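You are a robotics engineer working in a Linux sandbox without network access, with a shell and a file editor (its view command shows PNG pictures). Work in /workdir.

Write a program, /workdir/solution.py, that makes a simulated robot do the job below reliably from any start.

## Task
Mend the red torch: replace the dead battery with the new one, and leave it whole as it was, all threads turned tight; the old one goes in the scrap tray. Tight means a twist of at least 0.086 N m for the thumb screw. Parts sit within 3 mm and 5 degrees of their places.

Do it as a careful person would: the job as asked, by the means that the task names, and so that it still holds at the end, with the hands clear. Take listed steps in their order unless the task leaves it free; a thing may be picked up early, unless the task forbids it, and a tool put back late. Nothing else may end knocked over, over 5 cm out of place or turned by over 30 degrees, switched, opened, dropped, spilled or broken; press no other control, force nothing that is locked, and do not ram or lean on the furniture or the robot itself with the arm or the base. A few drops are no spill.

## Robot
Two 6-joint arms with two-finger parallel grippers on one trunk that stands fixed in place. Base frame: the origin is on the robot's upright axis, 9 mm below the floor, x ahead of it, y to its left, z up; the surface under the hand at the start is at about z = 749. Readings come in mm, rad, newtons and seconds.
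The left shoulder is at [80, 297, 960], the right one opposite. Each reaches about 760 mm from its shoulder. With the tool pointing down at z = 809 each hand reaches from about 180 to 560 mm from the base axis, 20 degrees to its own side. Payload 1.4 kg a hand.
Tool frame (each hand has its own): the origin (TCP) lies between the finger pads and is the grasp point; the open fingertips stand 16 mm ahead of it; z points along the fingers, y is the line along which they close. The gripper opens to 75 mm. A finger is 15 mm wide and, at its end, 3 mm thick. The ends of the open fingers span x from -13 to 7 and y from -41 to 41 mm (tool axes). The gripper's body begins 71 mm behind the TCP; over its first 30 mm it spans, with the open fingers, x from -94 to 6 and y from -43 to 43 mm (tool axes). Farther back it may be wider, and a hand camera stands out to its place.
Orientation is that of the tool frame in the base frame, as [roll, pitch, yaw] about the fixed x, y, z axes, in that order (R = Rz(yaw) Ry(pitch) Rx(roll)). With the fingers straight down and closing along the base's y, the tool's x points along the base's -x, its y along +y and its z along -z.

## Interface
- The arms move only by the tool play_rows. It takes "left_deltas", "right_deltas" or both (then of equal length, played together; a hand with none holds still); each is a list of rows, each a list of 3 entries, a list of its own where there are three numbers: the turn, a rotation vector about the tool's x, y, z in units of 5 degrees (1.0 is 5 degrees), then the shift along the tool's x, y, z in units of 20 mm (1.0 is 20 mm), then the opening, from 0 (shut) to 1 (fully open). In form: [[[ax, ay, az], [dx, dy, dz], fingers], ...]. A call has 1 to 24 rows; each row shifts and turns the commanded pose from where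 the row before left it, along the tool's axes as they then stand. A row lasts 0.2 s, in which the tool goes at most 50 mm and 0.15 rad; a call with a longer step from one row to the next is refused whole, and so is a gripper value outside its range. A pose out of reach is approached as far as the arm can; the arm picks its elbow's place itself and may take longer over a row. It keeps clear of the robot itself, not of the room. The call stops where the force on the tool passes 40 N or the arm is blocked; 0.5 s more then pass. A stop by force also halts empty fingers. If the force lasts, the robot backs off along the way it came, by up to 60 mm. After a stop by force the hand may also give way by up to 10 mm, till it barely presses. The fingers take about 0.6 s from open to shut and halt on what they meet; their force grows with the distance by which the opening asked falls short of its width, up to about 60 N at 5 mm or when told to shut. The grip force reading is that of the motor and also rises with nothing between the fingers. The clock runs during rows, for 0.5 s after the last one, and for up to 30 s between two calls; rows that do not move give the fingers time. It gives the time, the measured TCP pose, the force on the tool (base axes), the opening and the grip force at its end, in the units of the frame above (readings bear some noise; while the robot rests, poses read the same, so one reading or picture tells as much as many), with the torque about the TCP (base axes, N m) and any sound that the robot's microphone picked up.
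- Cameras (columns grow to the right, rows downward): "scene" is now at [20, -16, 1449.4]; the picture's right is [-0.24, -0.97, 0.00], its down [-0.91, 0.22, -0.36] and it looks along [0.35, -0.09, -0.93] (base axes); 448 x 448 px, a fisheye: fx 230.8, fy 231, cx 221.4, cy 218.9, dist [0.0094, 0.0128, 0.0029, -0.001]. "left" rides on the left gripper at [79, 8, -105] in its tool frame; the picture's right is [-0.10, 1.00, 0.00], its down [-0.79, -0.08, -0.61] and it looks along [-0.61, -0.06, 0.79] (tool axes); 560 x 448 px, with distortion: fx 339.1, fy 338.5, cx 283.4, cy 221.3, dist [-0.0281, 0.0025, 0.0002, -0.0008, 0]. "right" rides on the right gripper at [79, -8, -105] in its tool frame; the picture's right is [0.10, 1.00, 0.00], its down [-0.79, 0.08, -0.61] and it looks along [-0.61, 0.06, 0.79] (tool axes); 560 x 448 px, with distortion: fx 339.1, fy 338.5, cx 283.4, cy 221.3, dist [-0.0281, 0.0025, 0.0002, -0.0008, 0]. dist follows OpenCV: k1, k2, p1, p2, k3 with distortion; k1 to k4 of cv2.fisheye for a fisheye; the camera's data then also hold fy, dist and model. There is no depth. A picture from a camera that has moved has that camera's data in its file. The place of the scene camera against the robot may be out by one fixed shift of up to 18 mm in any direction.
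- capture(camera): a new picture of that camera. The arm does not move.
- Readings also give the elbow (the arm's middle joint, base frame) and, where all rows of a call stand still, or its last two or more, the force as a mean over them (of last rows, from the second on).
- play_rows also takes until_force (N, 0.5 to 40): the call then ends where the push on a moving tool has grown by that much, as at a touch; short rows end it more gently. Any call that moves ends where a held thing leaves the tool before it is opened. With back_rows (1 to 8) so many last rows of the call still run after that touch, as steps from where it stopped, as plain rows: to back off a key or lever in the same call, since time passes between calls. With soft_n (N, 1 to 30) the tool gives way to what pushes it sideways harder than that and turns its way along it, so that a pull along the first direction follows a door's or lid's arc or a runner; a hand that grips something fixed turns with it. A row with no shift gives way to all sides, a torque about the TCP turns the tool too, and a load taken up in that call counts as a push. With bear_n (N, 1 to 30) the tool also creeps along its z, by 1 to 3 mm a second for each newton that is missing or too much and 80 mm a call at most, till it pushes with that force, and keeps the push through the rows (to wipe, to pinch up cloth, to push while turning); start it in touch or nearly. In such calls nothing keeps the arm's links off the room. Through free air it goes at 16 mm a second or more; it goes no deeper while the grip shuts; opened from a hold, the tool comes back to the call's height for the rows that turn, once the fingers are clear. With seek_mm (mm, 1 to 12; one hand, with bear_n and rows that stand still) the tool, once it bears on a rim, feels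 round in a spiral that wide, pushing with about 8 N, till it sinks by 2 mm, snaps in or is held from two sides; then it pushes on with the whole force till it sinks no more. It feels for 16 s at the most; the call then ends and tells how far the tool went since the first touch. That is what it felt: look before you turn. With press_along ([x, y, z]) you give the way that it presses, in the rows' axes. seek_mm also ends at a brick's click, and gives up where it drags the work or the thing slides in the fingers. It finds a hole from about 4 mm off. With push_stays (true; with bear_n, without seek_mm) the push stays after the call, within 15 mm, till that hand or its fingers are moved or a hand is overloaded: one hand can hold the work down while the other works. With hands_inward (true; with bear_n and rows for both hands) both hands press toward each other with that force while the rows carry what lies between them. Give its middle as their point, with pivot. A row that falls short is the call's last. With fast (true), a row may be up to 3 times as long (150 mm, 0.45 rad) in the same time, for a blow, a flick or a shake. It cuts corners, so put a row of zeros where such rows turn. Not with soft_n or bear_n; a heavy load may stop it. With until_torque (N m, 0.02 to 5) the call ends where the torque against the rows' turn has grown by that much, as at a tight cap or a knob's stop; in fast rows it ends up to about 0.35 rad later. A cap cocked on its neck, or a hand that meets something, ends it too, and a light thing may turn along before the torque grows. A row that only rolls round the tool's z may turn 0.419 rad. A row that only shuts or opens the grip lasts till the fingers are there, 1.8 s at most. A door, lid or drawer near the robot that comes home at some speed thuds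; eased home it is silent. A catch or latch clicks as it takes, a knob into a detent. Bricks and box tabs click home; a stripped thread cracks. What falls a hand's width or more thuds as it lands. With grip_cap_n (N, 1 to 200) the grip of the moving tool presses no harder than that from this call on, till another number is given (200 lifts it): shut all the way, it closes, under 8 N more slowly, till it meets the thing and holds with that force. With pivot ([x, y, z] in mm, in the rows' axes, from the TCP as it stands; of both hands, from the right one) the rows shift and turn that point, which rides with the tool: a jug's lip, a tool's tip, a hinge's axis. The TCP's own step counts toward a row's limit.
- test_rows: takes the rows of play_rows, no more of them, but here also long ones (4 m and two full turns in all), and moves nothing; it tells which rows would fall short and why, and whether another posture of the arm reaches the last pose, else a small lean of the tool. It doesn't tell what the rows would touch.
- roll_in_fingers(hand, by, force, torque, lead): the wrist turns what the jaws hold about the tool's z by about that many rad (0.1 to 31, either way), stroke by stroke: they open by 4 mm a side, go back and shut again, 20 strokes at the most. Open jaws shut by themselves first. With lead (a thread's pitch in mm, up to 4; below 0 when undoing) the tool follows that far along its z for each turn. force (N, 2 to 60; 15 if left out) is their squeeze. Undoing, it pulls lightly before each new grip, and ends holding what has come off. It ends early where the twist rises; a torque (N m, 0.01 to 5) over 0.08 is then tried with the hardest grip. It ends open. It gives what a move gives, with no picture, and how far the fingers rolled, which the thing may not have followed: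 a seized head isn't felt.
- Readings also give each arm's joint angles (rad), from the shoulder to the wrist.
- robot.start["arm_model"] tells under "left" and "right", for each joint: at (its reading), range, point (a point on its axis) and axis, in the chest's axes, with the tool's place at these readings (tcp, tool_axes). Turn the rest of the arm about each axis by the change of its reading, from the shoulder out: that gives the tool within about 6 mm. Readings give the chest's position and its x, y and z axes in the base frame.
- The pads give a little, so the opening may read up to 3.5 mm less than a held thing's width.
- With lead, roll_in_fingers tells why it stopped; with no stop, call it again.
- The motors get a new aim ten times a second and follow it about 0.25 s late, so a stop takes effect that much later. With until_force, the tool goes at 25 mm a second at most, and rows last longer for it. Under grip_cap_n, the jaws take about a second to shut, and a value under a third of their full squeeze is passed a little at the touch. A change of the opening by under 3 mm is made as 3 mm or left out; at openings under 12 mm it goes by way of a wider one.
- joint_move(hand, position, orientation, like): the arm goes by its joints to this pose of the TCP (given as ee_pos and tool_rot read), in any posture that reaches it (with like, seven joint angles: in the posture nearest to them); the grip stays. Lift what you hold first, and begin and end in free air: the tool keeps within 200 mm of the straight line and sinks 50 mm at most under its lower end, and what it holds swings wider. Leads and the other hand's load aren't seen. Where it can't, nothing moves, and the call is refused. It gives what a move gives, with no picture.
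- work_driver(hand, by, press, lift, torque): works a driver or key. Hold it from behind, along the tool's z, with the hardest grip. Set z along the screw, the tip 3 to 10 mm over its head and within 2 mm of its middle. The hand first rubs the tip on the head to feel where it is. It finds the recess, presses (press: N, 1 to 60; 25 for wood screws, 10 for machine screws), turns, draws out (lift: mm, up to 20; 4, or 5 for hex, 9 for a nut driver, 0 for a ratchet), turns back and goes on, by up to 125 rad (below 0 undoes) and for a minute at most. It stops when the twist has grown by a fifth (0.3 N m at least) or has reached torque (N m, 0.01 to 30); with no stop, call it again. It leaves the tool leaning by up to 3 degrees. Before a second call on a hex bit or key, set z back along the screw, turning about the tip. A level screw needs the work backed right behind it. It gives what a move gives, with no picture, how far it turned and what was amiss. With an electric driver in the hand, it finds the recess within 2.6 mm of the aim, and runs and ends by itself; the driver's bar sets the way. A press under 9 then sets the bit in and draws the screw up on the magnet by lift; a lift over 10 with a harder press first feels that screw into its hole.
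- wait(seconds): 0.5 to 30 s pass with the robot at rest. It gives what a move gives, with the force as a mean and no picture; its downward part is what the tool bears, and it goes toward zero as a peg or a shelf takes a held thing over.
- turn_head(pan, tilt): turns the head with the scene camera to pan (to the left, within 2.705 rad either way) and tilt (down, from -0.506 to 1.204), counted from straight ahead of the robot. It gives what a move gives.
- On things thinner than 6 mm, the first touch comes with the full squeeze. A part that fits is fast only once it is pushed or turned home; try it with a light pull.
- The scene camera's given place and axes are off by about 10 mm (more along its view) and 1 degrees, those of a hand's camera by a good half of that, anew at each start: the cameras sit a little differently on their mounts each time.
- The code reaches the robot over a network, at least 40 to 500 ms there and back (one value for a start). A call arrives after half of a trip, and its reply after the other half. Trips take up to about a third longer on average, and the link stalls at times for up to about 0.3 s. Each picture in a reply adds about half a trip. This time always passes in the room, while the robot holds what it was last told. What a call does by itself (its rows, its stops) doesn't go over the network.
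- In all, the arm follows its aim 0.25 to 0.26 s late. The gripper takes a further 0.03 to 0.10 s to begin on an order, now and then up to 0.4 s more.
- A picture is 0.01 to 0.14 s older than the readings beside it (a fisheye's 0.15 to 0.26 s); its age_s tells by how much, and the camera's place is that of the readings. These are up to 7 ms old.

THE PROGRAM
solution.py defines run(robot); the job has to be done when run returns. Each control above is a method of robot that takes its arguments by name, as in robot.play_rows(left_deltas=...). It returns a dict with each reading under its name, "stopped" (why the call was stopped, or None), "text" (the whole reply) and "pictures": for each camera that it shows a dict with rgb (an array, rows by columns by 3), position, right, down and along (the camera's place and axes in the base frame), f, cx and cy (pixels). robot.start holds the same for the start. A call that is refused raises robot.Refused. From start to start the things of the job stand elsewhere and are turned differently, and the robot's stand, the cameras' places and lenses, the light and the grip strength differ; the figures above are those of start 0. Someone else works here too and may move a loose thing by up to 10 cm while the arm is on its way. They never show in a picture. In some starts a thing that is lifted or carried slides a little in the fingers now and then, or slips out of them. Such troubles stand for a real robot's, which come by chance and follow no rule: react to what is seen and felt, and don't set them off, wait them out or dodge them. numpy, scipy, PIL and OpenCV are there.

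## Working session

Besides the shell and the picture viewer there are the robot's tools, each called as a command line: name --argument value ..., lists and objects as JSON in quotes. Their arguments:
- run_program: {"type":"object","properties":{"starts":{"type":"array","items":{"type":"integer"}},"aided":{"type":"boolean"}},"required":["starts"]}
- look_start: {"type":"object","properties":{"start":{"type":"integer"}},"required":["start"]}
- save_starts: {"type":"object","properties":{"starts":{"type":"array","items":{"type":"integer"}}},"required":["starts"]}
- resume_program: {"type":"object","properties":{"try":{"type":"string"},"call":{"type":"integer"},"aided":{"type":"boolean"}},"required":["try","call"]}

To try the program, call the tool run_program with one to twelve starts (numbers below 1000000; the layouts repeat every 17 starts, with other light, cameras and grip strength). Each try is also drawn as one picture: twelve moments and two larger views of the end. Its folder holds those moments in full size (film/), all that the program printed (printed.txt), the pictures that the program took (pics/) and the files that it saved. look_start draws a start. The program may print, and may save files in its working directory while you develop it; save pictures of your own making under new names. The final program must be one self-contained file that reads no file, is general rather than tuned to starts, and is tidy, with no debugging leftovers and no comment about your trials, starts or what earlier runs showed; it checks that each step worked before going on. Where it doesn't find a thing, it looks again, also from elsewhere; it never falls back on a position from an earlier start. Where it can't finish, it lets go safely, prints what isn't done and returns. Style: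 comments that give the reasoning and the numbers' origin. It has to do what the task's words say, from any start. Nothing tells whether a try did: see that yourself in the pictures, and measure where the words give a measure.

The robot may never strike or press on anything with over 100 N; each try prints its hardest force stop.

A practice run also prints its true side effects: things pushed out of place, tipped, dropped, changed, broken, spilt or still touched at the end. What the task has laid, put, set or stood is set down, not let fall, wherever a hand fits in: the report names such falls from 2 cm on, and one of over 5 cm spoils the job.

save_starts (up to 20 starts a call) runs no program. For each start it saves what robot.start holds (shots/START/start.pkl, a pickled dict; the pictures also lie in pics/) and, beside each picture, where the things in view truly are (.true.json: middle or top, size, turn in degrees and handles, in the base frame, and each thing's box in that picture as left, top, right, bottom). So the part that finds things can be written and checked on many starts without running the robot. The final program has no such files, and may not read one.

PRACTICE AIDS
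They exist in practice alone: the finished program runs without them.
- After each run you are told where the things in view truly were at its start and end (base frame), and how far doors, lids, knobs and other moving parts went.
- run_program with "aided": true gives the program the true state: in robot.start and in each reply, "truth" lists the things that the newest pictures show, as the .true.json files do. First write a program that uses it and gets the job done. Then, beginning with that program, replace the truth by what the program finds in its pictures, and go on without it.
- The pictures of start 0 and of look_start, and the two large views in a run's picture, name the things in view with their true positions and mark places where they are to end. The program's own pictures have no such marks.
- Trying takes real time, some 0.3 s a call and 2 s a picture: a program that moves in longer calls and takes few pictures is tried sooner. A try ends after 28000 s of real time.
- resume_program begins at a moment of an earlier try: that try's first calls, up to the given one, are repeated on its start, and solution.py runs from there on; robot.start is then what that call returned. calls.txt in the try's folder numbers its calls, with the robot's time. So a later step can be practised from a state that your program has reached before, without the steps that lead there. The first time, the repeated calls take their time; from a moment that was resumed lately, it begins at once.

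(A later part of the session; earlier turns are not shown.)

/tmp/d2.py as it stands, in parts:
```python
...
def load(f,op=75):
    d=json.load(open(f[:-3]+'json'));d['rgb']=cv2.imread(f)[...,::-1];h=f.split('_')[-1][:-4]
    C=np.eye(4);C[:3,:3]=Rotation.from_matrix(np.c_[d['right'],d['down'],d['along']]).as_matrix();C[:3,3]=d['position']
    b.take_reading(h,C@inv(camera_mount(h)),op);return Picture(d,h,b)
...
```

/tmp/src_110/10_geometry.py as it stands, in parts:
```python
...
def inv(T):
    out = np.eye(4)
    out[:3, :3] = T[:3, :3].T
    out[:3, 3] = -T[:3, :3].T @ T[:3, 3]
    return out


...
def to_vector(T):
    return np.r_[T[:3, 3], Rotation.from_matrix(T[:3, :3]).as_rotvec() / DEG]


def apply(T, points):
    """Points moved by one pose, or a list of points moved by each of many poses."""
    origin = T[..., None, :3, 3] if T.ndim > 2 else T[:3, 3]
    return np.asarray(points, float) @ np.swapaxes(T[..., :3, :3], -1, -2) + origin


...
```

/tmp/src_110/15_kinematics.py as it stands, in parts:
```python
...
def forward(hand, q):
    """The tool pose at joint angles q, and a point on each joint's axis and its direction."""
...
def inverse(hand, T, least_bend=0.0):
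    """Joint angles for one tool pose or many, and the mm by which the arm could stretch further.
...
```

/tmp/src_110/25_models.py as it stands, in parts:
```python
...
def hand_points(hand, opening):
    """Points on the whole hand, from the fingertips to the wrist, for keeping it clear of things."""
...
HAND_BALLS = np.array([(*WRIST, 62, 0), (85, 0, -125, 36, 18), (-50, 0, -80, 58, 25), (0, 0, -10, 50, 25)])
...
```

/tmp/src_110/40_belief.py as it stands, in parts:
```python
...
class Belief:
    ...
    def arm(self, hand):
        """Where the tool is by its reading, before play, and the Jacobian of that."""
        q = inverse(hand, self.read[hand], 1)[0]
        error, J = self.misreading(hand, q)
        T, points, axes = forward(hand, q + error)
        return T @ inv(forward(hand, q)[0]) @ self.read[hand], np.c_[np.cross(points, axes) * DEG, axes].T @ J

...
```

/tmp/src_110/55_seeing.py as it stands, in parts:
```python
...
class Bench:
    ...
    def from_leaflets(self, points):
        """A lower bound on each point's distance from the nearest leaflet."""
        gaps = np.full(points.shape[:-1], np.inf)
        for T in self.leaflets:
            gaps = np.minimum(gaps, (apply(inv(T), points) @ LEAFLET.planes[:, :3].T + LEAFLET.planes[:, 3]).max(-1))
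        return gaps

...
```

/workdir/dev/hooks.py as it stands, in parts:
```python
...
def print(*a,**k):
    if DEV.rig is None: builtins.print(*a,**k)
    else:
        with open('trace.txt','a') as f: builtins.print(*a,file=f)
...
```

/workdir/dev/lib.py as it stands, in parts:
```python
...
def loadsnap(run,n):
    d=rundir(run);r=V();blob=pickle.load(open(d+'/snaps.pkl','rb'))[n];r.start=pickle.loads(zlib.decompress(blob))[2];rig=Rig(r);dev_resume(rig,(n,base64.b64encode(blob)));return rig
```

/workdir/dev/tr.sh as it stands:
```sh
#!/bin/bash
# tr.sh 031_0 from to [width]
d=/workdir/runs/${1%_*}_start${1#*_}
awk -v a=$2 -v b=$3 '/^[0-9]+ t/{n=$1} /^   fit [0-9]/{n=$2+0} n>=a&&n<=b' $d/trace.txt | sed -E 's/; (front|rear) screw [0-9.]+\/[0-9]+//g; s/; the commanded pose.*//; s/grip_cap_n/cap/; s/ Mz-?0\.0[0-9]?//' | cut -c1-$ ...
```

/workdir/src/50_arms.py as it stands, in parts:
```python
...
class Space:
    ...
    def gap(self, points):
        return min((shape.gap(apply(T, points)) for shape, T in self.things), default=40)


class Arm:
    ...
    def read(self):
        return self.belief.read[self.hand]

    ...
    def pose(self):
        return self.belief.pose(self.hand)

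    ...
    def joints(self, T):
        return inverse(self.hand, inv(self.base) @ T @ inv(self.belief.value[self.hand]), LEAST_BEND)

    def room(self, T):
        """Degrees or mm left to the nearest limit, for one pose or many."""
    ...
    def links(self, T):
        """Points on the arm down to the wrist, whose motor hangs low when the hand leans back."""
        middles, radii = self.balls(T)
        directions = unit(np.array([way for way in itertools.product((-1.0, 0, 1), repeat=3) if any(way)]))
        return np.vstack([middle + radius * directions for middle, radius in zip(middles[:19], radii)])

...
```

```bash
cd /workdir && cat src/50_arms.py; cat src/90_job.py
```

```text
# ---------------------------------------------------------------------------------------------
# Moving the arms
# ---------------------------------------------------------------------------------------------

class Trouble(Exception):
    """A step did not work out."""


class Space:
    """The things that a hand has to keep clear of: all but those named and what rides on them."""

    def __init__(self, rig, without):
        self.things = [(shape, inv(rig.belief.pose(name)))
                       for name, shape in rig.belief.shape.items() if not rig.belief.rides_on(name, without)]
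        self.things += [(LEAFLET, inv(T)) for T in rig.bench.leaflets]

    def gap(self, points):
        return min((shape.gap(apply(T, points)) for shape, T in self.things), default=40)


class Arm:
    """One arm. It is told true poses in the cradle's frame and commands what leads there. Its
    joints are springs, so a push is set by how far the command lies beyond the tool."""

    def __init__(self, rig, hand):
        self.rig, self.hand, self.belief = rig, hand, rig.belief
        self.command = self.read  # rows count from the last commanded pose
        self.jaws = FULL_OPENING
        self.lag = np.zeros(6)  # degrees by which the joints lately came to rest off their command
        self.lead = np.zeros(6)  # degrees by which they were last sent further against friction
        self.intent = self.pose, 0 * UP  # the pose and the push last asked for
        self.held, self.held_width = None, 0.0
        self.shortfalls = 0

    @property
    def read(self):
        return self.belief.read[self.hand]

    @property
    def pose(self):
        return self.belief.pose(self.hand)

    @property
    def base(self):
        return inv(self.belief.value["cradle"])

    @property
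    def shoulder(self):
        return apply(self.base, shoulder(self.hand))

    @property
    def opening(self):
        return self.belief.opening[self.hand]

    @property
    def point(self):
        """What has to be in the right place, in the tool frame: the held part's foot or the fingertips."""
        return self.belief.value[self.held][:3, 3] if self.held else TIP * UP

    def joints(self, T):
        return inverse(self.hand, inv(self.base) @ T @ inv(self.belief.value[self.hand]), LEAST_BEND)

    def room(self, T):
        """Degrees or mm left to the nearest limit, for one pose or many."""
        q, stretch = self.joints(T)
        q = np.stack([q, q - self.belief.value[self.hand + " offsets"]])  # true and as read
        balls = apply(T, HAND_BALLS[:, :3])
        x, _, z = np.moveaxis(apply(inv(self.base), balls), -1, 0)
        gaps = np.min([x - CHEST_X - HAND_BALLS[:, 4] * ramp(z, BEAM_TOP + 50, BEAM_TOP), WALL_X - balls[..., 0],
                       self.rig.bench.from_leaflets(balls)], axis=0) - HAND_BALLS[:, 3]
        return np.min([np.minimum(q - JOINT_LOW, JOINT_HIGH - q).min((0, -1)), stretch, gaps.min(-1)], axis=0)

    def balls(self, T):
        """Middles and radii of balls that cover the arm's links (the first 18), its hand and its load."""
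        joints = apply(self.base, forward(self.hand, self.joints(T)[0])[1])
        links = np.linspace(joints[1:4], joints[2:5], 6).reshape(-1, 3)
        load = apply(T, self.belief.skin(self.held, self.hand)) if self.held else links[:0]
        return (np.vstack([links, apply(T, HAND_BALLS[:, :3]), load]),
                np.r_[np.full(len(links), 50), HAND_BALLS[:, 3], np.full(len(load), 30)])

    def links(self, T):
        """Points on the arm down to the wrist, whose motor hangs low when the hand leans back."""
        middles, radii = self.balls(T)
        directions = unit(np.array([way for way in itertools.product((-1.0, 0, 1), repeat=3) if any(way)]))
        return np.vstack([middle + radius * directions for middle, radius in zip(middles[:19], radii)])

    def surface(self, heights=(0,)):
        """Points on the hand as it stands, raised by each of the heights, for distance queries."""
        X = apply(self.pose, hand_points(self.hand, round(self.opening)))
        return KDTree(np.vstack([X + height * UP for height in heights]))

    def apart(self, T, other_pose, hands=True):
        """The gap between the arms. That between the hands can be left out: their balls are coarse."""
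        (A, a), (B, b) = self.balls(T), self.rig.other(self).balls(other_pose)
        gaps = norm(A[:, None] - B) - a[:, None] - b
        return gaps.min() if hands else min(gaps[:18].min(), gaps[:, :18].min())

    def give(self, q):
        """The degrees that each joint gives way for each newton that the fingertips exert."""
        return torques(self.hand, q, TIP * UP) @ self.base[:3, :3].T / STIFFNESS[:, None]

    def aim(self, T, push):
        """The joint angles to command so that the tool exerts the force 'push' at T."""
        # Where the arm is too short the tool leans: each degree brings the wrist about 4 mm nearer.
        point = apply(T, self.point)
        pivot = shift(*point) @ turn("z", bearing(point - self.shoulder))
        T = pivot @ turn("y", np.clip(self.joints(T)[1] / 4, -8, 0)) @ inv(pivot) @ T
        q = true = self.joints(T)[0]
        for _ in range(5):
            error = self.belief.misreading(self.hand, q)[0]
            q = np.clip(true - error, JOINT_LOW, JOINT_HIGH)
        if norm(q + error - true) > 0.01:
            # The other joints make up for one at its limit, at the cost of the tool's direction.
            J = jacobian(self.hand, true, self.point) * spread(1, 0.5)[:, None]
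            q = lsq_linear(J, J @ (true - error), (JOINT_LOW, JOINT_HIGH), "bvls").x
            if apply(self.base @ forward(self.hand, q + error)[0], self.point)[2] < min(point[2], 150) - 12:
                raise Trouble(f"the {self.hand} arm can't get there")
        return q - self.lag + self.give(q) @ (push + self.belief.load[self.hand] * UP)

    def strain(self):
        """How far the joints lie behind their command beyond lag, friction and load, and their give."""
        q = inverse(self.hand, self.read)[0]
        give = self.give(q)
        idle_lag = self.lag - self.lead - give[:, 2] * self.belief.load[self.hand]
        behind = inverse(self.hand, self.command)[0] - q + idle_lag
        # A nearly straight elbow can bend by degrees without moving the tool, which is no strain.
        bending = unit(np.array([0, 1, -2, 1, 0, 0]))
        return behind - ramp(q[2] - FOREARM_BEND, 35, 20) * (behind @ bending) * bending, give

    @property
    def push(self):
        """The force that the tool exerts. The springs tell it far better than the motors do."""
        strain, give = self.strain()
        return np.linalg.lstsq(give, strain, rcond=None)[0]

    @property
    def twist(self):
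        """The torque in N m that the tool exerts about the upright, clockwise from above. It winds
        up the springs of shoulder and wrist in series."""
        wound = jacobian(self.hand, inverse(self.hand, self.read)[0]) @ self.strain()[0]
        return -wound[5] / (1 / STIFFNESS[0] + 1 / STIFFNESS[-1])

    def play(self, steps, **options):
        """Plays rows through a list of (command, opening)."""
        limits = (140, 25) if options.get("fast") else (48, 8.5)  # just under a row's
        starts = [self.command] + [T for T, _ in steps]
        steps = [(P, jaws) for start, (T, jaws) in zip(starts, steps) for P in line(start, T, *limits)]
        for first in range(0, len(steps), 24):
            rows, poses = [], [self.command]
            for T, jaws in steps[first:first + 24]:
                v = to_vector(inv(poses[-1]) @ T).round(5)
                rows.append([(v[3:] / 5).tolist(), (v[:3] / 20).tolist(), float(jaws) / FULL_OPENING])
                poses.append(T)
            self.command = poses[-1]  #DEV
            reply = self.rig.call("play_rows", **{self.hand + "_deltas": rows}, **options)
            self.command, self.jaws = poses[-1], jaws
            short = re.search(r"out of reach.*?row (\d+).*?short by ([\d.]+) mm", reply["text"])
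            if reply["stopped"]:
                self.command = self.read
            elif short:
                A, B = poses[int(short[1]) - 1:][:2]
                self.command = between(B, A, min(float(short[2]) / (norm((B - A)[:3, 3]) + 0.1), 1))
                self.shortfalls += 1
            else:
                continue
            if short or inverse(self.hand, self.read)[0][2] < FOREARM_BEND + 10:
                self.relax()
            self.intent = self.pose, 0 * UP
            raise Trouble(f"the {self.hand} arm {reply['stopped'] or 'is out of reach'}")

    def relax(self):
        """Commands the pose that the tool has. A stop does that by itself, but after a row that falls
        short the command is uncertain, and a straight elbow might go on to bend the wrong way."""
        q = np.clip(inverse(self.hand, self.read, 10)[0], JOINT_LOW, JOINT_HIGH)
        T = forward(self.hand, q)[0]
        with contextlib.suppress(Trouble):
            reply = self.rig.call("joint_move", hand=self.hand, position=T[:3, 3].tolist(),
                                  orientation=Rotation.from_matrix(T[:3, :3]).as_euler("xyz").tolist(),
                                  like=(np.insert(q, 2, 0) * DEG).tolist())
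            self.command = self.read if reply["stopped"] else T

    def drive(self, points, **options):
        """Goes through a list of (pose, push, opening). Each joint is sent further by what
        friction holds it back."""
        steps, last, self.lead = [], inverse(self.hand, self.read)[0], np.zeros(6)
        for T, push, jaws in points:
            q = self.aim(T, push)
            self.lead, last = np.clip(self.lead + 2 * (q - last), -FRICTION, FRICTION), q
            steps.append((forward(self.hand, np.clip(q + self.lead, JOINT_LOW, JOINT_HIGH))[0],
                          self.jaws if jaws is None else jaws))
        self.intent = points[-1][:2]
        self.play(steps, **options)

    def follow(self, poses, jaws=None):
        """Moves through free air, and learns the joints' lag from where they come to rest."""
        self.drive([(T, 0 * UP, jaws) for T in poses])
        self.lag = np.clip(self.lag - 0.35 * self.strain()[0], -2.5, 2.5)

    def move(self, T, mm=25.0, jaws=None):
        self.follow(line(self.pose, T, mm, 7), jaws)

    def settle(self, T, within=0.8, tries=4):
        """Moves to T again and again, since friction stops the arm short. Height matters least."""
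        for _ in range(tries):
            miss = apply(self.pose - T, self.point)
            if norm(miss * [1, 1, 0.5]) < within:
                break
            self.move(T, 12)

    def press(self, T, push, mm=6.0, **options):
        """Moves in touch with something, to T or as far toward it as the force 'push' gets."""
        start, before = self.intent
        n = len(line(start, T, mm, 3)) + int(3 * norm(push - before) / mm)  # the arm gives about 3 mm a newton
        shares = np.arange(1, n + 1) / n
        self.drive([(between(start, T, s), before + (push - before) * s, None) for s in shares], **options)

    def grip(self, jaws, force=None):
        self.play([(self.command, jaws)] * 2, **({} if force is None else {"grip_cap_n": force}))

    def detour(self, way, points):
        """The way bent round the other arm, the chest, the wall and the leaflets, as smoothly as
        can be. 'points' lie on the hand and its load."""
        other = self.rig.other(self)
        other_pose, other_hand = other.pose, other.surface()

        def danger(T):
            # The robot refuses to go on where its arms come within 35 to 45 mm of each other.
            X = apply(T, points)
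            gaps = [other_hand.query(X)[0].min() - 70, self.apart(T, other_pose, False) - 55, self.room(T),
                    self.rig.bench.from_leaflets(np.vstack([X, self.links(T)])).min() - 30, WALL_X - X[:, 0].max()]
            return -np.minimum(gaps, 0).sum() / 20

        if not any(map(danger, way[1:-1])):
            return way
        bends = np.vstack([ring(0, 1)] + [ring(radius, 8) for radius in (20, 45, 75, 115, 170)])
        bends = np.array([(x, y, z) for z in (0, 50, 100) for x, y in bends])  # leaflets lean back, so height helps
        jerk = norm((bends[:, None] - bends) / (80, 80, 50)) ** 2
        costs, routes = np.where(jerk[0] > 0, np.inf, 0), [way[:1]] * len(bends)
        for T in way[1:-1]:
            options, arriving = [shift(*by) @ T for by in bends], costs[:, None] + jerk
            costs = arriving.min(0) + bends[:, 2] / 500 + [danger(P) ** 2 for P in options]
            routes = [routes[k] + [P] for k, P in zip(arriving.argmin(0), options)]
        return routes[(costs + jerk[0]).argmin()] + way[-1:]

    def travel(self, goal, jaws=None):
        """To 'goal' with all joints turning evenly, which keeps them in range. The way is lifted
        just enough to clear the things, so what slips out has little height to fall."""
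        jaws = self.jaws if jaws is None else jaws
        space, base = Space(self.rig, [self.hand]), self.base
        least = self.opening if self.held else 0
        points = [hand_points(self.hand, round(max(width, least))) for width in (self.jaws, jaws)]
        points = np.vstack(points + ([self.belief.skin(self.held, self.hand)] if self.held else []))

        def lift(T):
            X = np.vstack([apply(T, points), self.links(T)])
            lowest = max(0, (np.where(self.rig.bench.cluttered(X), 42, 18) - X[:, 2]).max())
            return next((h for h in lowest + np.arange(0, 150, 5) if space.gap(X + h * UP) > 15), 150)

        a, b = (inverse(self.hand, inv(base) @ T, LEAST_BEND)[0] for T in (self.pose, goal))
        n = int(max(np.abs(b - a).max() / 7, np.abs(b - a)[:3].max() / 4)) + 2
        way = self.detour([base @ forward(self.hand, q)[0] for q in np.linspace(a, b, n)], points)
        # Each lift begins a step early, lasts a step longer and then slopes off.
        steps = np.abs(np.arange(n)[:, None] - np.arange(n))
        lifts = (np.array([lift(T) for T in way]) - 20 * np.maximum(steps - 1, 0)).max(1)
        if lifts[0] > 12:
            self.move(raised(way[0], lifts[0]))
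        self.follow([raised(T, h) for T, h in zip(way[1:-1], lifts[1:])] + [raised(goal, lifts[-1])]
                    + line(raised(goal, lifts[-1]), goal, 25, 7), jaws)

    def view(self, point, distance, pitch=0.0, swing=0.0):
        """A pose from which the camera sees a point just short of the fingertips."""
        yaw = bearing(point - self.shoulder) + swing
        poses = []
        for lean in np.arange(pitch, 56, 5):
            T = turn("z", -swing) @ pointing(yaw, lean) @ turn("z", -swing)
            T = shift(*(point - apply(T @ camera_mount(self.hand), distance * unit(np.array([0, -0.25, 1]))))) @ T
            poses.append(raised(T, max(0, 130 - T[2, 3])))
        return poses[np.minimum(self.room(np.array(poses)), 8).argmax()]

    def look(self):
        return Picture(self.rig.call("capture", camera=self.hand)["pictures"][self.hand], self.hand, self.belief)


class Rig:
    """The robot with its belief and with all that it has heard."""

    def __init__(self, robot):
        self.robot, self.readings, self.belief, self.sounds = robot, {}, Belief(), []
        self.note(robot.start)
        self.arms = self.left, self.right = Arm(self, "left"), Arm(self, "right")
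        self.bench, self.lost, self.false_alarms = Bench(), set(), []

    def note(self, reply):
        self.readings.update(reply)
        if reply.get("heard"):
            self.sounds.append(str(reply["heard"]))
        for hand in SIDE:
            T = shift(*self.readings[hand + "_ee_pos"])
            T[:3, :3] = Rotation.from_euler("xyz", self.readings[hand + "_tool_rot"]).as_matrix()
            self.belief.take_reading(hand, T, self.readings[hand + "_opening"])

    def call(self, control, **arguments):
        try:
            reply = getattr(self.robot, control)(**arguments)
        except self.robot.Refused as refusal:
            dev_say("refused", refusal)  #DEV
            raise Trouble(f"{control} was refused: {refusal}") from refusal
        self.note(reply)
        dev_call(self, control, arguments, reply)  #DEV
        return reply

    def heard(self, sound):
        return any(sound in sounds for sounds in self.sounds)

    def other(self, arm):
        return self.right if arm is self.left else self.left
# ---------------------------------------------------------------------------------------------
# The job
# ---------------------------------------------------------------------------------------------

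def prepare(rig):
    belief = rig.belief
    if "body" not in belief.shape:
        find_torch(rig)
    survey(rig)
    if belief.sigma("block", "cradle")[:2].max() > 1:  # no picture has shown its edges
        find(rig, "block", BLOCK, belief.pose("block"))
    # Both are sought first on the lens's side of the cradle; the block takes up the other side.
    for name, shape, around in (("tray", TRAY, shift(190, -60, 0)), ("new battery", BATTERY, shift(170, 60, 0))):
        if name not in belief.shape:
            find(rig, name, shape, around)


STEPS = [
    ("find the torch, the tray and the new battery", prepare),
    *((f"take the {name} out", remove_screw, name) for name in SCREWS),
    ("lift the cover off", put_aside, "cover", unseat_cover),
    ("take the side lamp out", put_aside, "lamp", unseat_lamp),
    ("take the battery's keeper off", put_aside, "keeper", unseat_keeper),
    ("put the dead battery in the scrap tray", scrap, "dead battery"),
    ("fit the new battery", fit_battery, "new battery"),
    ("snap the keeper on", fit_keeper, "keeper"),
    ("put the side lamp back", lay_in, "lamp", unseat_lamp, PEG),
    ("put the cover back", lay_in, "cover", unseat_cover, 13),
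    ("snap the handle's clip on", fit_clip, "clip"),
    *((f"put the {name} back", fit_screw, name) for name in SCREWS),
    *((f"tighten the {name}", tighten_screw, name) for name in SCREWS),
    ("leave the torch in its cradle as it lay", reseat_torch, 1.5),
]


def withdraw(rig):
    free_hands(rig)
    if "body" in rig.belief.shape:
        for arm in rig.arms:
            rest(arm)


def attempt(rig, what, step, *arguments, remedy=recover):
    """Tries a step up to eight times. A fit that breaks down on a poor picture counts as a failed try."""
    for tries in range(8):
        try:
            if tries:
                remedy(rig)
            step(rig, *arguments)
            return True
        except (Trouble, ValueError, cv2.error) as trouble:
            print(f"Trying to {what}: {trouble}.")
            dev_trouble(trouble, tries)  #DEV
    return False


def work(rig, steps):
    """Does the steps in their order. Returns those that are left undone."""
    for k, step in enumerate(steps):
        if not attempt(rig, *step):
            return [what for what, *_ in steps[k:]]
        dev_step(step[0])  #DEV
    return []


def run(robot):
    rig = Rig(robot)
    undone = work(rig, STEPS)
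    if not attempt(rig, "take the hands away", withdraw, remedy=free_hands):
        undone.append("take the hands away")
    print(f"Not done: {'; '.join(undone)}." if undone else "The torch is mended.")
```

```bash
cd /workdir && cat dev/t.sh; cat dev/lib.py; ls runs | tail -20; dev/t.sh 111_1102 1 200 170 | head -120
```

```text
#!/bin/bash
/workdir/dev/tr.sh $1 $2 $3 400 | sed -E "s/[(),']//g; s/ t[0-9]+//; s/ +/ /g; s/cradle [0-9.]+\/[0-9]+ (\[[^]]*\]).*/cr \1/; s/ z[0-9.]+//; s/(^| |\[)(-?)0\./\1\2./g" | grep -v 'not in view cradle' | if [ -z "$R" ]; then sed -E "s/ r\[[^]]*\]//"; else cat; fi | cut -c1-${4:-120}
"""development: the program's own code, and the pictures of a run with the belief at that time"""
import os,sys,glob,json,pickle,zlib,cv2,numpy as np
for f in sorted(glob.glob(os.environ.get('SRC','/workdir/src')+'/*.py')): exec(compile(open(f).read(),f,'exec'))
exec(open('/workdir/dev/hooks.py').read());DEV.draw=False;DEV.out='/tmp'
def rundir(run):
    r,_,s=run.partition('_');return sorted(glob.glob(f'/workdir/runs/{r}_start{s or "*"}'))[0]
class V: pass
def views(run,ns=None):
    out=[];d0=rundir(run);L=[(k,o) for n,k,o in pickle.load(open(d0+'/log.pkl','rb')) if n=='capture']
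    files={}
    if not os.path.exists(d0+'/keys.pkl'):
        for f in glob.glob(d0+'/pics/*.png'): files[cv2.imread(f)[200,200:208,::-1].tobytes()]=f
        try: pickle.dump(files,open(d0+'/keys.pkl','wb'))
        except Exception: pass
    else: files=pickle.load(open(d0+'/keys.pkl','rb'))
    for k,o in L:
        if ns is None or o['n'] in ns:
            v=V();v.h=k['camera'];d=dict(o['pictures'][v.h]);d['rgb']=cv2.imread(files[d['key']])[...,::-1]
            v.b=Belief();dev_restore(v.b,zlib.decompress(o['belief']));v.pic=Picture(d,v.h,v.b);v.raw=d['rgb'];v.i=o['n'];v.run=run;v.truth=o.get('truth')
            out.append(v)
    return out
def truth(s):
    T={}
    for c in ('scene','left','right'):
        for t in json.load(open(f'/workdir/shots/{s}/pics/000_{c}.true.json'))['things']:
            if 'centre' in t: T[t['name']]=t
    return T
def torchframe(s):
    t=truth(s)['case cover'];return shift(*t['centre'][:2],t['foot_top_z'][0])@turn('z',t['yaw'])@shift(0,-14.5,-40)
BAT=[(267,1,-66),(221,39,-113),(196,71,39),(97,123,-6),(213,32,98),(248,114,179),(163,147,-16),(222,-7,-36),(-1,133,39),(248,20,131),(232,173,-61),(173,90,110),(218,79,148),(220,128,46),(254,42,-172),(223,-13,-17),(144,142,159)]
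def fake(s):
    r=V();r.start=pickle.load(open(f'/workdir/shots/{s}/start.pkl','rb'));rig=Rig(r);b=rig.belief;T=torchframe(s);s0=[k for k in (s,s%17,170+s%17,204+s%17) if 'scrap tray' in truth(k)][0];t=truth(s0)['scrap tray'];T0=torchframe(s0)
    add(b,'cradle',CRADLE,T,LYING,None);add(b,'body',BODY,shift(0,0,SPLIT),LYING)
    for n in ('cover','lamp','keeper','dead battery'): add(b,n,PARTS[n].shape,PARTS[n].seat,LYING,'body')
    add(b,'clip',CLIP,CLIP_SEAT,LYING,'cover')
    for n in SCREWS: add(b,n,SCREW,SCREWS[n],LYING,'cover')
    add(b,'block',BLOCK,shift(-209.5,95,0),LYING)
    add(b,'tray',TRAY,inv(T0)@shift(*t['centre'][:2],T0[2,3])@turn('z',t['yaw']),LYING)
    add(b,'new battery',BATTERY,shift(*BAT[s%17][:2])@turn('z',BAT[s%17][2]),LYING)
    x,y,_=np.moveaxis(rig.bench.grid,-1,0);rig.bench.votes=pickle.load(open('/workdir/dev/votes.pkl','rb'))[s%17];rig.bench.find_leaflets()
    for n in ('tray','new battery'): m=norm(rig.bench.grid-b.pose(n)[:3,3])<norm(b.shape[n].points).max()+25;rig.bench.votes[m]=np.maximum(rig.bench.votes[m],0)
    return rig
def loadsnap(run,n):
    d=rundir(run);r=V();blob=pickle.load(open(d+'/snaps.pkl','rb'))[n];r.start=pickle.loads(zlib.decompress(blob))[2];rig=Rig(r);dev_resume(rig,(n,base64.b64encode(blob)));return rig
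108_start905
108_start906
108_start907
108_start908
108_start909
108_start910
108_start911
110_start1100
110_start1101
110_start1102
110_start1103
110_start1104
110_start1105
110_start1106
110_start1107
110_start1108
110_start1109
110_start1110
110_start902
111_start1102
```

```bash
cd /workdir && cat dev/tr.sh; ls runs/111_start1102 runs/111_start1102/film; head -c 5000 runs/111_start1102/trace.txt
```

```text
#!/bin/bash
# tr.sh 031_0 from to [width]
d=/workdir/runs/${1%_*}_start${1#*_}
awk -v a=$2 -v b=$3 '/^[0-9]+ t/{n=$1} /^   fit [0-9]/{n=$2+0} n>=a&&n<=b' $d/trace.txt | sed -E 's/; (front|rear) screw [0-9.]+\/[0-9]+//g; s/; the commanded pose.*//; s/grip_cap_n/cap/; s/ Mz-?0\.0[0-9]?//' | cut -c1-${4:-170}
runs/111_start1102:
calls.txt
film
film.png
fit_0341.jpg
fit_0343.jpg
fit_0345.jpg
fit_0347.jpg
fit_0362.jpg
fit_0365.jpg
fit_0368.jpg
fit_0371.jpg
fit_0374.jpg
fit_0377.jpg
fit_0380.jpg
fit_0382.jpg
fit_0385.jpg
fit_0389.jpg
log.pkl
pics
printed.txt
snaps.pkl
solution.py
trace.txt

runs/111_start1102/film:
00_0s.png
01_47s.png
02_70s.png
03_106s.png
04_154s.png
05_192s.png
06_266s.png
07_329s.png
08_464s.png
09_673s.png
10_756s.png
11_891s.png
== SNAP 335 9 resumed (569 s)
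336 t526 L2  tip[-81.9 -0.1 103.0] r[0.3 -0.0 0.2] push[0.0 0.1 -0.5] Mz0.04 o58.0 g0 
337 t527 L2  tip[-83.8 -0.2 151.9] r[0.4 -0.0 0.1] push[-0.0 -0.1 1.0] Mz0.05 o58.0 g0 
338 t528 Ljoint_move  tip[-83.2 -0.4 152.3] r[0.4 0.1 0.3] push[-0.1 -0.1 0.4] Mz-0.02 o58.0 g0 
339 t528 Rjoint_move  tip[259.0 -359.6 224.3] r[37.7 14.2 0.0] push[0.3 0.2 -0.0] Mz-0.01 o74.8 g0 
   > slid 5.35
   > plan lamp ('left', (0, 0, 0), (0, 0), 18, '5 0 0')
340 t534 L14  tip[-273.9 173.2 43.5] r[30.4 0.1 -0.0] push[-0.0 0.1 -0.3] Mz-0.02 o63.0 g0 
   fit 341l 0.92 z3.0 cradle 0.85/37 [-0.6 1.0 -3.3 0.2 0.3 0.1]; block 0.96/146; body 0.88/62
   fit 341l 0.08 NO z1.6 lamp 0.08/189 [0.0 -1.7 -0.0 -0.0 0.0 -0.3]
   spot lamp 0.32 [-172 185 -0 29 l0]
342 t537 L7  tip[-295.6 140.3 136.5] r[71.4 0.0 0.2] push[0.1 -0.1 -0.6] Mz-0.02 o75.0 g0 
   fit: not in view body
   fit 343l 0.98 z2.5 cradle 1.00/9 [-1.1 1.2 -2.7 0.2 0.3 0.1]; block 0.97/171; body 0.00/0
   spot lamp 0.97 [-311 90 1 32 l0]
   fit 343l 1.00 z0.3 lamp 1.00/84 [0.1 0.0 0.2 0.0 -0.0 -0.2]
   > plan lamp ('left', (0, -20, 0), (0, -10), -3, '5 0 0')
344 t543 L7  tip[-305.4 94.7 41.9] r[28.8 -19.7 -10.4] push[0.1 0.1 0.2] Mz0.02 o44.0 g0 
   fit 345l 0.57 z2.0 cradle 0.35/96 [-1.0 -2.0 -0.9 -0.0 0.1 -0.2]; block 1.00/39; body 0.63/25
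   fit 345l 0.99 z0.9 lamp 0.99/157 [-0.1 -0.0 0.5 0.1 -0.1 0.4]
346 t544 L2  tip[-306.1 92.4 16.4] r[28.8 -19.7 -10.6] push[0.2 -0.0 -0.1] Mz0.05 o43.8 g0 
   fit 347l 0.74 z1.9 cradle 0.70/158 [-0.0 -0.6 -1.5 0.1 0.2 -0.1]; block 0.94/51; body 0.26/10
   fit 347l 0.99 z1.0 lamp 0.99/183 [-0.2 0.1 0.5 -0.0 -0.1 0.1]
348 t545 L2  tip[-307.4 92.4 15.9] r[28.7 -20.5 -11.5] push[-1.8 -1.6 -8.0] Mz0.08 o44.0 g0 
349 t546 L1  tip[-307.2 92.3 15.4] r[28.7 -20.4 -11.5] push[-1.8 -1.5 -7.5] Mz0.21 o43.8 g0 
350 t547 L1  tip[-307.5 92.3 15.2] r[28.9 -20.4 -11.2] push[-1.6 -1.6 -7.2] Mz0.26 o43.8 g0 
351 t548 L1  tip[-308.5 91.7 14.8] r[28.9 -20.6 -11.2] push[-1.3 -1.4 -6.7] Mz0.39 o43.8 g0 
352 t550 L2 grip_cap_n=30 tip[-308.9 87.1 10.4] r[29.2 -21.4 -10.9] push[0.5 0.7 -1.3] Mz0.02 o0.4 g0 
353 t552 L2  tip[-312.8 90.2 13.3] r[31.1 -22.3 -9.1] push[0.7 -0.3 -3.5] Mz0.47 o43.4 g0 
Trying to put the side lamp back: the jaws didn't get hold of the lamp.
   > at take_hold < fetch < bring_in < lay_in
== SNAP 353 trouble (597 s)
354 t553 L2  tip[-315.0 93.3 15.4] r[31.8 -22.6 -8.4] push[0.7 -1.0 -5.2] Mz0.04 o51.2 g0 
355 t554 Ljoint_move  tip[-315.7 93.4 15.8] r[31.8 -22.8 -8.3] push[0.8 -1.1 -5.3] Mz-0.01 o51.2 g0 
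Trying to put the side lamp back: the left arm is out of reach.
   > at play < grip < free_hands < recover
== SNAP 355 trouble (599 s)
356 t555 L2  tip[-316.5 96.9 16.0] r[32.0 -22.7 -7.5] push[3.1 2.1 8.5] Mz0.07 o59.2 g0 
357 t556 L2  tip[-314.6 94.8 55.0] r[32.4 -23.1 -7.3] push[2.3 2.1 7.2] Mz-0.03 o59.2 g0 
358 t557 Ljoint_move  tip[-315.1 95.1 55.7] r[32.3 -23.1 -7.4] push[1.4 1.2 4.2] Mz-0.01 o59.2 g0 
359 t558 Rjoint_move  tip[258.8 -359.6 224.4] r[37.7 14.2 0.0] push[0.0 0.1 -0.1] Mz-0.01 o74.8 g0 
360 t561 L9  tip[-253.1 175.4 219.1] r[67.6 15.0 -0.4] push[-1.0 -1.0 4.1] Mz0.06 o75.0 g0 
361 t568 R20  tip[-183.9 21.1 115.1] r[112.3 29.7 -0.1] push[-0.2 0.2 0.1] Mz0.03 o74.8 g0 
   fit 362r 0.91 z1.8 body 0.91/140 [4.5 -3.0 0.5 0.6 0.8 -0.1]
   fit 362r 0.94 z1.4 cradle 0.97/54 [-0.8 -0.1 0.4 0.1 0.1 -0.0]; block 0.96/104; body 0.91/89
   spot lamp 0.63 [-329 125 3 -54 l0]
   spot lamp 0.79 [-331 111 -0 37 l12]
363 t599 R20  tip[260.9 -359.3 225.7] r[37.7 14.7 -0.1] push[0.2 0.4 -0.4] Mz-0.01 o74.8 g0 
364 t603 L12  tip[-30.5 96.2 128.7] r[27.6 -0.1 -0.1] push[-0.4 -0.0 3.6] Mz-0.08 o75.0 g0 
   fit 365l 0.98 z1.2 body 0.98/246 [-0.1 1.8 0.2 -0.7 0.7 0.1]
   fit 365l 0.98 z1.3 cradle 0.95/119 [-0.5 -0.6 -0.3 -0.0 0.1 -0.1]; block 0.00/0; body 0.99/243
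   spot lamp 0.40 [-32 57 17 0 l90]
   spot lamp 0.67 [-44 55 17 -2 l85]
366 t634 L12  tip[-259.0 174.4 221.5] r[67.2 14.8 0.3] push[-0.1 -0.6 1.9] Mz0.04 o75.0 g0 
367 t640 R16  tip[7.7 22.7 116.7] r[93.4 25.1 -0.1] push[-0.1 0.0 -0.4] Mz0.01 o74.8 g0 
   fit 368r 0.95 z1.6 body 0.95/254 [1.1 -1.4 -0.7 -0.2 -1.3 -0.3]
   fit 368r 0.83 z1.8 cradle 0.38/56 [-0.3 -1.0 0.1 -0.2 -0.0 -0.2]; block 0.84/77; body 0.93/252
   spot lamp 0.35 [-139 21 25 2 l90]
   spot lamp 0.69 [-56 96 25 -164 l57]
369 t673 R17  tip[260.2 -359.0 222.5] r[37.2 14.5 -0.3] push[-0.4 -0.0 1.2] Mz-0.05 o74.8 g0 
370 t680 L20  tip[-32.3 -125.2 132.8] r[-7.1 -0.1 -0.3] push[-0.0 0.4 2.0] Mz0.05 o75.0 g0 
   fit 371l 0.99 z2.0 body 0.99/176 [-7.0 1.5 -1.3 -0.2 0.6 0.2]
   fit 371l 0.97 z0.8 cradle 0.96/123 [0.4 -0.1 0.3 -0.0 -0.1 -0.0]; block 0.00/0; body 0.98/134
   spot lamp 0.50 [42 -261 0 90 l0]
   spot lamp 0.63 [-60 -94 38 -0 l103]
372 t715 L20  tip[-259.6 175.0 223.3] r[67.5 15.2 0.3] push[0.1 -0.5 1.0] Mz-0.02 o75.0 g0 
373 t719 R16  tip[5.9 -162.1 133.9] r[95.4 -0.0 0.3] push[0.3 -0.1 0.8] Mz0.0 o74.8 g0 
   fit 374r 0.89 z3.1 body 0.89/210 [-8.3 2.7 2.3 -2.9 0.8 -0.6]
   fit 374r
```

```bash
cd /workdir && cat src/25_models.py src/15_kinematics.py
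```

```text
# ---------------------------------------------------------------------------------------------
# The gripper and the things of the job. Dimensions were measured from many-view pictures.
# ---------------------------------------------------------------------------------------------

BOTH = np.array([-1.0, 1.0])


def camera_mount(hand):
    """The stated place of a hand camera in its tool frame."""
    s = SIDE[hand]
    right, along = unit(np.array([-0.0978 * s, 0.9952, 0])), unit(np.array([-0.6091, -0.0598 * s, 0.7908]))
    T = shift(79.26, 7.03, -103.7) if hand == "left" else shift(79.62, -7.62, -104.95)
    T[:3, :3] = Rotation.from_matrix(np.c_[right, np.cross(along, right), along]).as_matrix()
    return T


def finger(with_rack):
    """One finger, its pad at y = 0 and its back toward +y. One of the two carries a rack on
    the camera's side."""
    kink = [(5.8, 0.33, -9.4), (-33.2, 0.9, -16.1), (-33.2, 5.9, -16.1), (6.87, 7.03, -12.4)]
    tip = [(x, y + t, z) for x, y, z in ((5.8, 0, 16), (-4.95, 0, 16), (-15.3, -0.2, 4)) for t in (0, 2.78)]
    back = [(6.7, 22.73, -50.1), (4.7, 24.43, -60.7)] if with_rack else [(6.8, 24.62, -54.3), (6.9, 24.54, -62.4)]
    out = [Solid(tip + kink, DARK), Solid(kink + back + [(5.8, 1, -61), (-75, 3.5, -63), (-75, 23.5, -63)], DARK)]
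    if with_rack:
        out += [box((1.57, 7.95), (-33, 22), (-64.82, -72), DARK), box((-20, 9), (-36.5, 26), (-66, -80), UNSURE, 0)]
    return out


@functools.lru_cache(maxsize=None)
def gripper(hand, opening, with_edges):
    """The gripper as a shape to fit, or without edges as a mask that is half a millimetre larger."""
    solids = [box((-94, 0.18), 42.6 * BOTH, (-71.03, -110), DARK)]
    for s in (1, -1):
        solids += [Solid((f.points + [0, opening / 2 + 0.41, 0]) * [1, s, 1], f.colour, f.outline)
                   for f in finger(s == SIDE[hand])]
    if not with_edges:
        solids = [Solid(f.points + 0.5 * np.sign(f.points - f.points.mean(0)), UNSURE, 0) for f in solids]
    return Shape(solids)


@functools.lru_cache(maxsize=None)
def hand_points(hand, opening):
    """Points on the whole hand, from the fingertips to the wrist, for keeping it clear of things."""
    points = []
    for z in (16, 10, 4, -4, -12, -22, -34, -44, -52, -65):
        back = np.interp(z, (-52, -35, -16, 16), (-94, -55, -33, -5))
        thickness = np.interp(z, (-50, -12, 4), (24, 7, 3))
        points += [(x, s * (opening / 2 + y), z) for x in np.linspace(back, 6, int(2 - back / 25))
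                   for y in (0, thickness) for s in BOTH]
    points += itertools.product(np.linspace(-94, 6, 5), np.linspace(-43, 43, 4), (-71, -95))
    points += [(u - 44, v, z) for u, v in ring(30, 8) for z in (-130, -165, -200)]
    points += [(x, 0, -120) for x in (5, 30, 55)]  # the camera's rod, then its housing
    return np.vstack([points, apply(camera_mount(hand), box(11 * BOTH, 11 * BOTH, (-30, -4), DARK).points)])


# Middle and radius of balls round wrist, camera, gripper and fingers. They keep ahead of the
# robot's chest (base frame) and short of the wall at the bench's end (cradle's frame). The last
# number is how much more each needs beside the beam that carries the shoulders.
HAND_BALLS = np.array([(*WRIST, 62, 0), (85, 0, -125, 36, 18), (-50, 0, -80, 58, 25), (0, 0, -10, 50, 25)])
CHEST_X, BEAM_TOP, WALL_X = 148, 920, 352

# The torch's frame lies in the plane where its two halves meet, on its axis and half way along
# it: x toward the lens, y toward the handle, z up.
SPLIT = 39.9  # the height of that plane over the table


def arch(x, half_width, height, corner):
    """A cross section of half the case."""
    a = np.linspace(0, np.pi / 2, 7)
    return [(x, s * (half_width - corner + corner * np.cos(t)), height - corner + corner * np.sin(t))
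            for s in BOTH for t in a] + [(x, s * half_width, 0) for s in BOTH]


def half_case():
    arches = [arch(-114, 27.9, 27.7, 11.7), arch(49.6, 27.9, 27.7, 11.7), arch(66.4, 31.1, 31.1, 31.1),
              arch(98.5, 38.6, 38.6, 38.6), arch(113.5, 38.8, 38.8, 38.8)]
    handle = ([(-100.5, 24), (-88.2, 24), (-86.1, 56), (-88.1, 67.6), (-98.5, 62.5)],
              [(-88.1, 56), (18.2, 56), (18.2, 67.6), (-88.1, 67.6)],
              [(33.3, 24), (48.7, 24), (24.3, 64.5), (18.2, 67.6), (13.8, 56)])
    return ([Solid(a + b, RED) for a, b in zip(arches, arches[1:])]
            + [prism(outline, (1.5, 9.2), RED) for outline in handle])


def battery_shape(colour, *extra):
    return Shape([box((-45.6, 33), 21.8 * BOTH, (0, 28.5), colour, 1, 1), box((33, 45.6), 21.8 * BOTH, (0, 28.5), DARK),
                  *extra])


COVER_TOP, BLOCK_TOP = 27.7, 29.5
PEG = 8.5  # the height of the pegs that carry the lamp and the keeper
SCREWS = {"front screw": shift(40, 0, -4.7), "rear screw": shift(-102, 0, -4.7)}  # their tips when tight
SOCKETS = {"front screw": shift(25, 0, 3), "rear screw": shift(-25, 0, 3)}  # and when they stand in the block
COVER = Shape(half_case() + [box((-32.3, 24.3), 15.2 * BOTH, (26.7, 27.8), PALE)]  # the window
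              + [hole(*T[:2, 3], 2.5, COVER_TOP) for T in SCREWS.values()]
              + [box(-36 + s * np.array([26.5, 29]), (56, 68), (0, 13), RED, 0) for s in BOTH])
BODY = Shape([Solid(s.points * [1, 1, -1], RED) for s in half_case()] + [
    box((16, 36), (-30, -20), (-12, -3), UNSURE, 0),  # the switch
    Solid([(x, u, v) for x, r in ((60, 17), (80, 29), (100, 36), (114, 37)) for u, v in ring(r, 12)],
          UNSURE, 0),  # the reflector mirrors whatever is near
    box((-95.3, -81), 14 * BOTH, (-1, 12.5), RED, 0),  # the keeper's pillar and its two cheeks
    box((-95.3, -81), (11.5, 14), (12, 16.5), UNSURE, 0), box((-95.3, -81), (-11.5, -14), (12, 16.5), UNSURE, 0),
    box((14.3, 26.9), 21.2 * BOTH, (-1, 12.4), RED, 1, 1),  # the bulkhead with its white + and -
    box((17.1, 24.3), (16.3, 18.4), (12, 12.6), PALE), box((19.6, 21.7), (13.8, 21), (12, 12.6), PALE),
    box((17.3, 23.9), (-16.3, -13), (12, 12.6), PALE)])
CRADLE = Shape([box((-125.9, 44), 40.7 * BOTH, (0, 15.9), WOOD, 1, 1),
                box((-125.9, -114.4), 29.5 * BOTH, (15.9, 28.9), WOOD, 1, 1)]
               + [box(xs, (29.5 * s, 40.7 * s), (15.9, 28.9), WOOD, 1, 1)
                  for s in BOTH for xs in ((-125.9, -83.8), (5.9, 44))])
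BLOCK = Shape([box(40 * BOTH, 15 * BOTH, (0, BLOCK_TOP), WOOD, 1, 1)]
              + [hole(*T[:2, 3], 2.8, BLOCK_TOP) for T in SOCKETS.values()])
SCREW = Shape([post(0, 0, 8.85, (44.9, 45), METAL), post(0, 0, 8.85, (36, 44.9), MIRROR, 0.7),
               post(0, 0, 2, (0, 36), MIRROR, 0.7, corners=12)])
CLIP = Shape([box(25.85 * BOTH, 8.85 * BOTH, (0, 21), DARK, 1, 0.5)])
LAMP = Shape([box(26.5 * BOTH, 17 * BOTH, (0, 8.2), PALE, 1, 1)] + [hole(20.5, 10 * s, 2.13, 8.2) for s in BOTH])
KEEPER = Shape([box(18.1 * BOTH, 11 * BOTH, (0, 9.2), DARK, 1, 0.5),
                post(-11.3, 0, 2.8, (8, 9.3), UNSURE, 0, corners=12)])  # the hole for its peg
BATTERY = battery_shape(YELLOW)
TERMINAL = np.array([40, 12, 28.5])  # the red dot on its top
DEAD_BATTERY = battery_shape(DARK, box((26, 47), (0, 23), (24, 31), UNSURE, 0))  # a crust on one terminal
TRAY = Shape([prism([(u + 59 * np.sign(u), v + 36.5 * np.sign(v)) for u, v in ring(7, 16)], (0, 24.6), METAL, 1, 1)])
# An A3 sheet that leans back on a prop, from the middle of its foot line, with some to spare.
LEAFLET = Shape([Solid([(x, y, z) for x in 225 * BOTH for y, z in ((-8, 0), (130, 275), (200, 0))], UNSURE)])


def placed(shape, T):
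    return [Solid(apply(T, s.points), s.colour, s.outline, s.creases) for s in shape.solids]


CLIP_SEAT, CLIP_TOP = shift(-36, 62, -8), (-36, 62, 13)
WHOLE_TORCH = Shape(CRADLE.solids + [solid for shape, T in ((BODY, shift()), (COVER, shift()), (CLIP, CLIP_SEAT),
                                                           *((SCREW, T) for T in SCREWS.values()))
                                     for solid in placed(shape, shift(0, 0, SPLIT) @ T)])


class Part(NamedTuple):
    """A part's frame lies in the middle of its foot. The jaws close along its y."""
    shape: Shape
    seat: np.ndarray  # its place in the torch's frame
    width: float
    weight: float  # N
    squeeze: float  # N, enough to draw it from a tight seat
    grip: tuple  # x and z of the fingertips, chosen so that they clear the torch at the seat
    parking: tuple  # about where it waits on the bench
    offsets: tuple = (0,)  # how far short of 'grip' a stretched arm may take it


BATTERY_SEAT = shift(-34.2, 0, -17.1)
PARTS = {
    "body": Part(BODY, shift(), 55.8, 3.0, 55, (-15, -9), (0, 0)),
    "cover": Part(COVER, shift(), 55.8, 1.5, 30, (0, 5), (-140, -150)),
    "clip": Part(CLIP, CLIP_SEAT, 17.7, 0.1, 30, (0, 10), (0, -120)),
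    "lamp": Part(LAMP, shift(-0.2, 0, 12.7), 33.8, 0.2, 30, (8, 2.5), (-110, 130)),
    "keeper": Part(KEEPER, shift(-77.6, 0, 13.2), 21.6, 0.1, 40, (5, 2.5), (-150, 100)),
    "dead battery": Part(DEAD_BATTERY, BATTERY_SEAT, 43.6, 2.8, 50, (0, 19), (30, -140), (0, 12, 24, 33)),
    "new battery": Part(BATTERY, BATTERY_SEAT, 43.6, 2.8, 50, (0, 19), (30, -140), (0, 12, 24, 33)),
    **{name: Part(SCREW, T, 17, 0.1, 25, (0, 37), (-195, 0)) for name, T in SCREWS.items()},
}
# ---------------------------------------------------------------------------------------------
# Arm kinematics. Link lengths and joint ranges are those of robot.start["arm_model"].
# ---------------------------------------------------------------------------------------------

SIDE = {"left": 1, "right": -1}
WRIST = np.array([-44.0, 0.0, -166.33])  # where the last two axes meet, in the tool frame
UPPER_ARM, FOREARM, FOREARM_BEND = 264.0, np.hypot(245, 60), np.arctan2(60, 245) / DEG
JOINT_LOW = np.array([-148, -88, FOREARM_BEND + 3, -88, 2, -118])
JOINT_HIGH = np.array([173, 118, 150, 88, 178, 118])  # the elbow stops before the hand meets the shoulder
STIFFNESS = np.array([80, 80, 80, 10, 10, 10]) * DEG  # N m per degree, measured under known loads
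FRICTION = np.array([0.1, 0.27, 0.15, 0.12, 0.16, 0.17])  # degrees by which a joint stops short
LEAST_BEND = 17  # a straighter elbow gains only 5 mm of reach and is read up to 12 degrees wrong
FULL_OPENING = 75.0
TIP = 16.0  # the fingertips stand this far ahead of the TCP


def shoulder(hand):
    return np.array([60.0, 300.0 * SIDE[hand], 960.0])


def pointing(yaw, pitch=0.0, roll=0.0):
    """The tool pointing down, its camera looking toward 'yaw', the fingers swung that way by 'pitch'."""
    return turn("z", yaw) @ turn("y", -pitch) @ turn("x", roll) @ turn("y", 180)


def forward(hand, q):
    """The tool pose at joint angles q, and a point on each joint's axis and its direction."""
    s = SIDE[hand]
    chain = ((shoulder(hand), "z", -s, 0), ((20, 0, 0), "y", 1, 0), ((0, 0, UPPER_ARM), "y", 1, 90),
             ((245, 0, 60), "y", 1, 90), ((0, 0, -74), "x", s, 90), ((0, 0, 0), "z", s, 0))
    T, points, axes = np.eye(4), [], []
    for (link, axis, sign, zero), angle in zip(chain, q):
        T = T @ shift(*link) @ turn(axis, sign * (angle - zero))
        points.append(T[:3, 3])
        axes.append(sign * T[:3, "xyz".index(axis)])
    return T @ shift(*WRIST) @ turn("y", 180), np.array(points), np.array(axes)


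def inverse(hand, T, least_bend=0.0):
    """Joint angles for one tool pose or many, and the mm by which the arm could stretch further.
    Where that is below 0, the angles bring the wrist as near as it gets."""
    s, R = SIDE[hand], T[..., :3, :3]
    x, y, z = np.moveaxis(R @ WRIST + T[..., :3, 3] - shoulder(hand), -1, 0)
    azimuth = np.arctan2(y, x)
    cos, sin = np.cos(azimuth)[..., None], np.sin(azimuth)[..., None]
    ahead, aside = cos * R[..., 0, :] + sin * R[..., 1, :], cos * R[..., 1, :] - sin * R[..., 0, :]
    pitch = np.arctan2(-ahead[..., 2], -R[..., 2, 2])
    swing, roll = np.arcsin(np.clip(aside[..., 2], -1, 1)), np.arctan2(-aside[..., 0], aside[..., 1])
    out, up = np.hypot(x, y) - 20 + 74 * np.sin(pitch), z + 74 * np.cos(pitch)
    c = (out ** 2 + up ** 2 - UPPER_ARM ** 2 - FOREARM ** 2) / (2 * UPPER_ARM * FOREARM)
    bend = np.arccos(np.clip(c, -1, np.cos(least_bend * DEG)))
    q1 = (np.arctan2(out, up) - np.arctan2(FOREARM * np.sin(bend), UPPER_ARM + FOREARM * np.cos(bend))) / DEG
    q2 = bend / DEG + FOREARM_BEND
    q = [-s * azimuth / DEG, q1, q2, pitch / DEG + 180 - q1 - q2, 90 + s * swing / DEG, s * roll / DEG]
    return np.stack(q, -1), (UPPER_ARM + FOREARM) * np.cos(least_bend * DEG / 2) - np.hypot(out, up)


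def jacobian(hand, q, point=0 * UP):
    """The shift and turn of a point of the tool for one degree of each joint."""
    T, points, axes = forward(hand, q)
    return np.c_[np.cross(axes, apply(T, point) - points) * DEG, axes].T


def torques(hand, q, point):
    """The joints' torques in N m for each newton that acts on a point of the tool."""
    T, points, axes = forward(hand, q)
    return np.cross(axes, apply(T, point) - points) / 1000
```

```bash
cd /workdir && cat > /tmp/a.py <<'E'
exec(open('dev/lib.py').read())
rig=loadsnap('111_1102',353);b=rig.belief;arm=rig.left
T=arm.pose
print('cradle in base',to_vector(b.value['cradle']).round(1))
print('q',arm.joints(T)[0].round(1),'room',arm.room(T))
print('read q',inverse('left',arm.read)[0].round(1))
X=apply(T,hand_points('left',44))
for n,s in b.shape.items():
    print(n,round(s.gap(apply(inv(b.pose(n)),X)),1),round(s.gap(apply(inv(b.pose(n)),arm.links(T))),1))
print('leaflets',[to_vector(L).round(0) for L in rig.bench.leaflets],rig.bench.from_leaflets(X).min(),rig.bench.from_leaflets(arm.links(T)).min())
print('balls base',apply(b.value['cradle']@T,HAND_BALLS[:,:3]).round(0))
print('joints',forward('left',arm.joints(T)[0])[1].round(0))
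E
python3 /tmp/a.py; sed -n 344,358p runs/111_start1102/calls.txt | cut -c1-200; python3 - <<'E'
import pickle
L=pickle.load(open('/workdir/runs/111_start1102/log.pkl','rb'))
for n,k,o in L:
    if 346<=o['n']<=356 and n!='capture': print(o['n'],o.get('text','')[:260].replace('\n',' | '))
E
```

```text
cradle in base [386.3 115.7 737.6  -0.1   0.2 -42.4]
q [-20.4  35.5 123.3  45.2  93.7 -29.1] room -5.749422250132511
read q [-19.3  36.4 122.9  45.1  92.9 -25.8]
cradle 40.0 40.0
body 40.0 40.0
cover 40.0 40.0
lamp 5.9 40.0
keeper 40.0 40.0
dead battery 40.0 40.0
clip 40.0 40.0
front screw 21.1 40.0
rear screw -2.1 40.0
block 8.6 40.0
tray 40.0 40.0
new battery 40.0 40.0
leaflets [array([100., 180.,   0.,   0.,   0.,  15.]), array([-580.,  264.,    0.,    0.,    0.,    0.])] 59.70030473906445 31.774513493979327
balls base [[330. 400. 901.]
 [196. 420. 913.]
 [300. 392. 820.]
 [227. 396. 775.]]
joints [[  60.  300.  960.]
 [  79.  307.  960.]
 [ 222.  360. 1175.]
 [ 358.  411.  968.]
 [ 330.  400.  901.]
 [ 330.  400.  901.]]
344 542.6 s play_rows
345 542.7 s capture
346 543.9 s play_rows
347 544.0 s capture
348 545.2 s play_rows
349 546.0 s play_rows
350 546.9 s play_rows
351 547.8 s play_rows
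352 550.1 s play_rows
353 551.6 s play_rows
354 553.4 s play_rows
355 554.2 s joint_move
356 555.4 s play_rows
357 556.4 s play_rows
358 557.2 s joint_moveTraceback (most recent call last):
  File "<stdin>", line 4, in <module>
KeyError: 'n'
```

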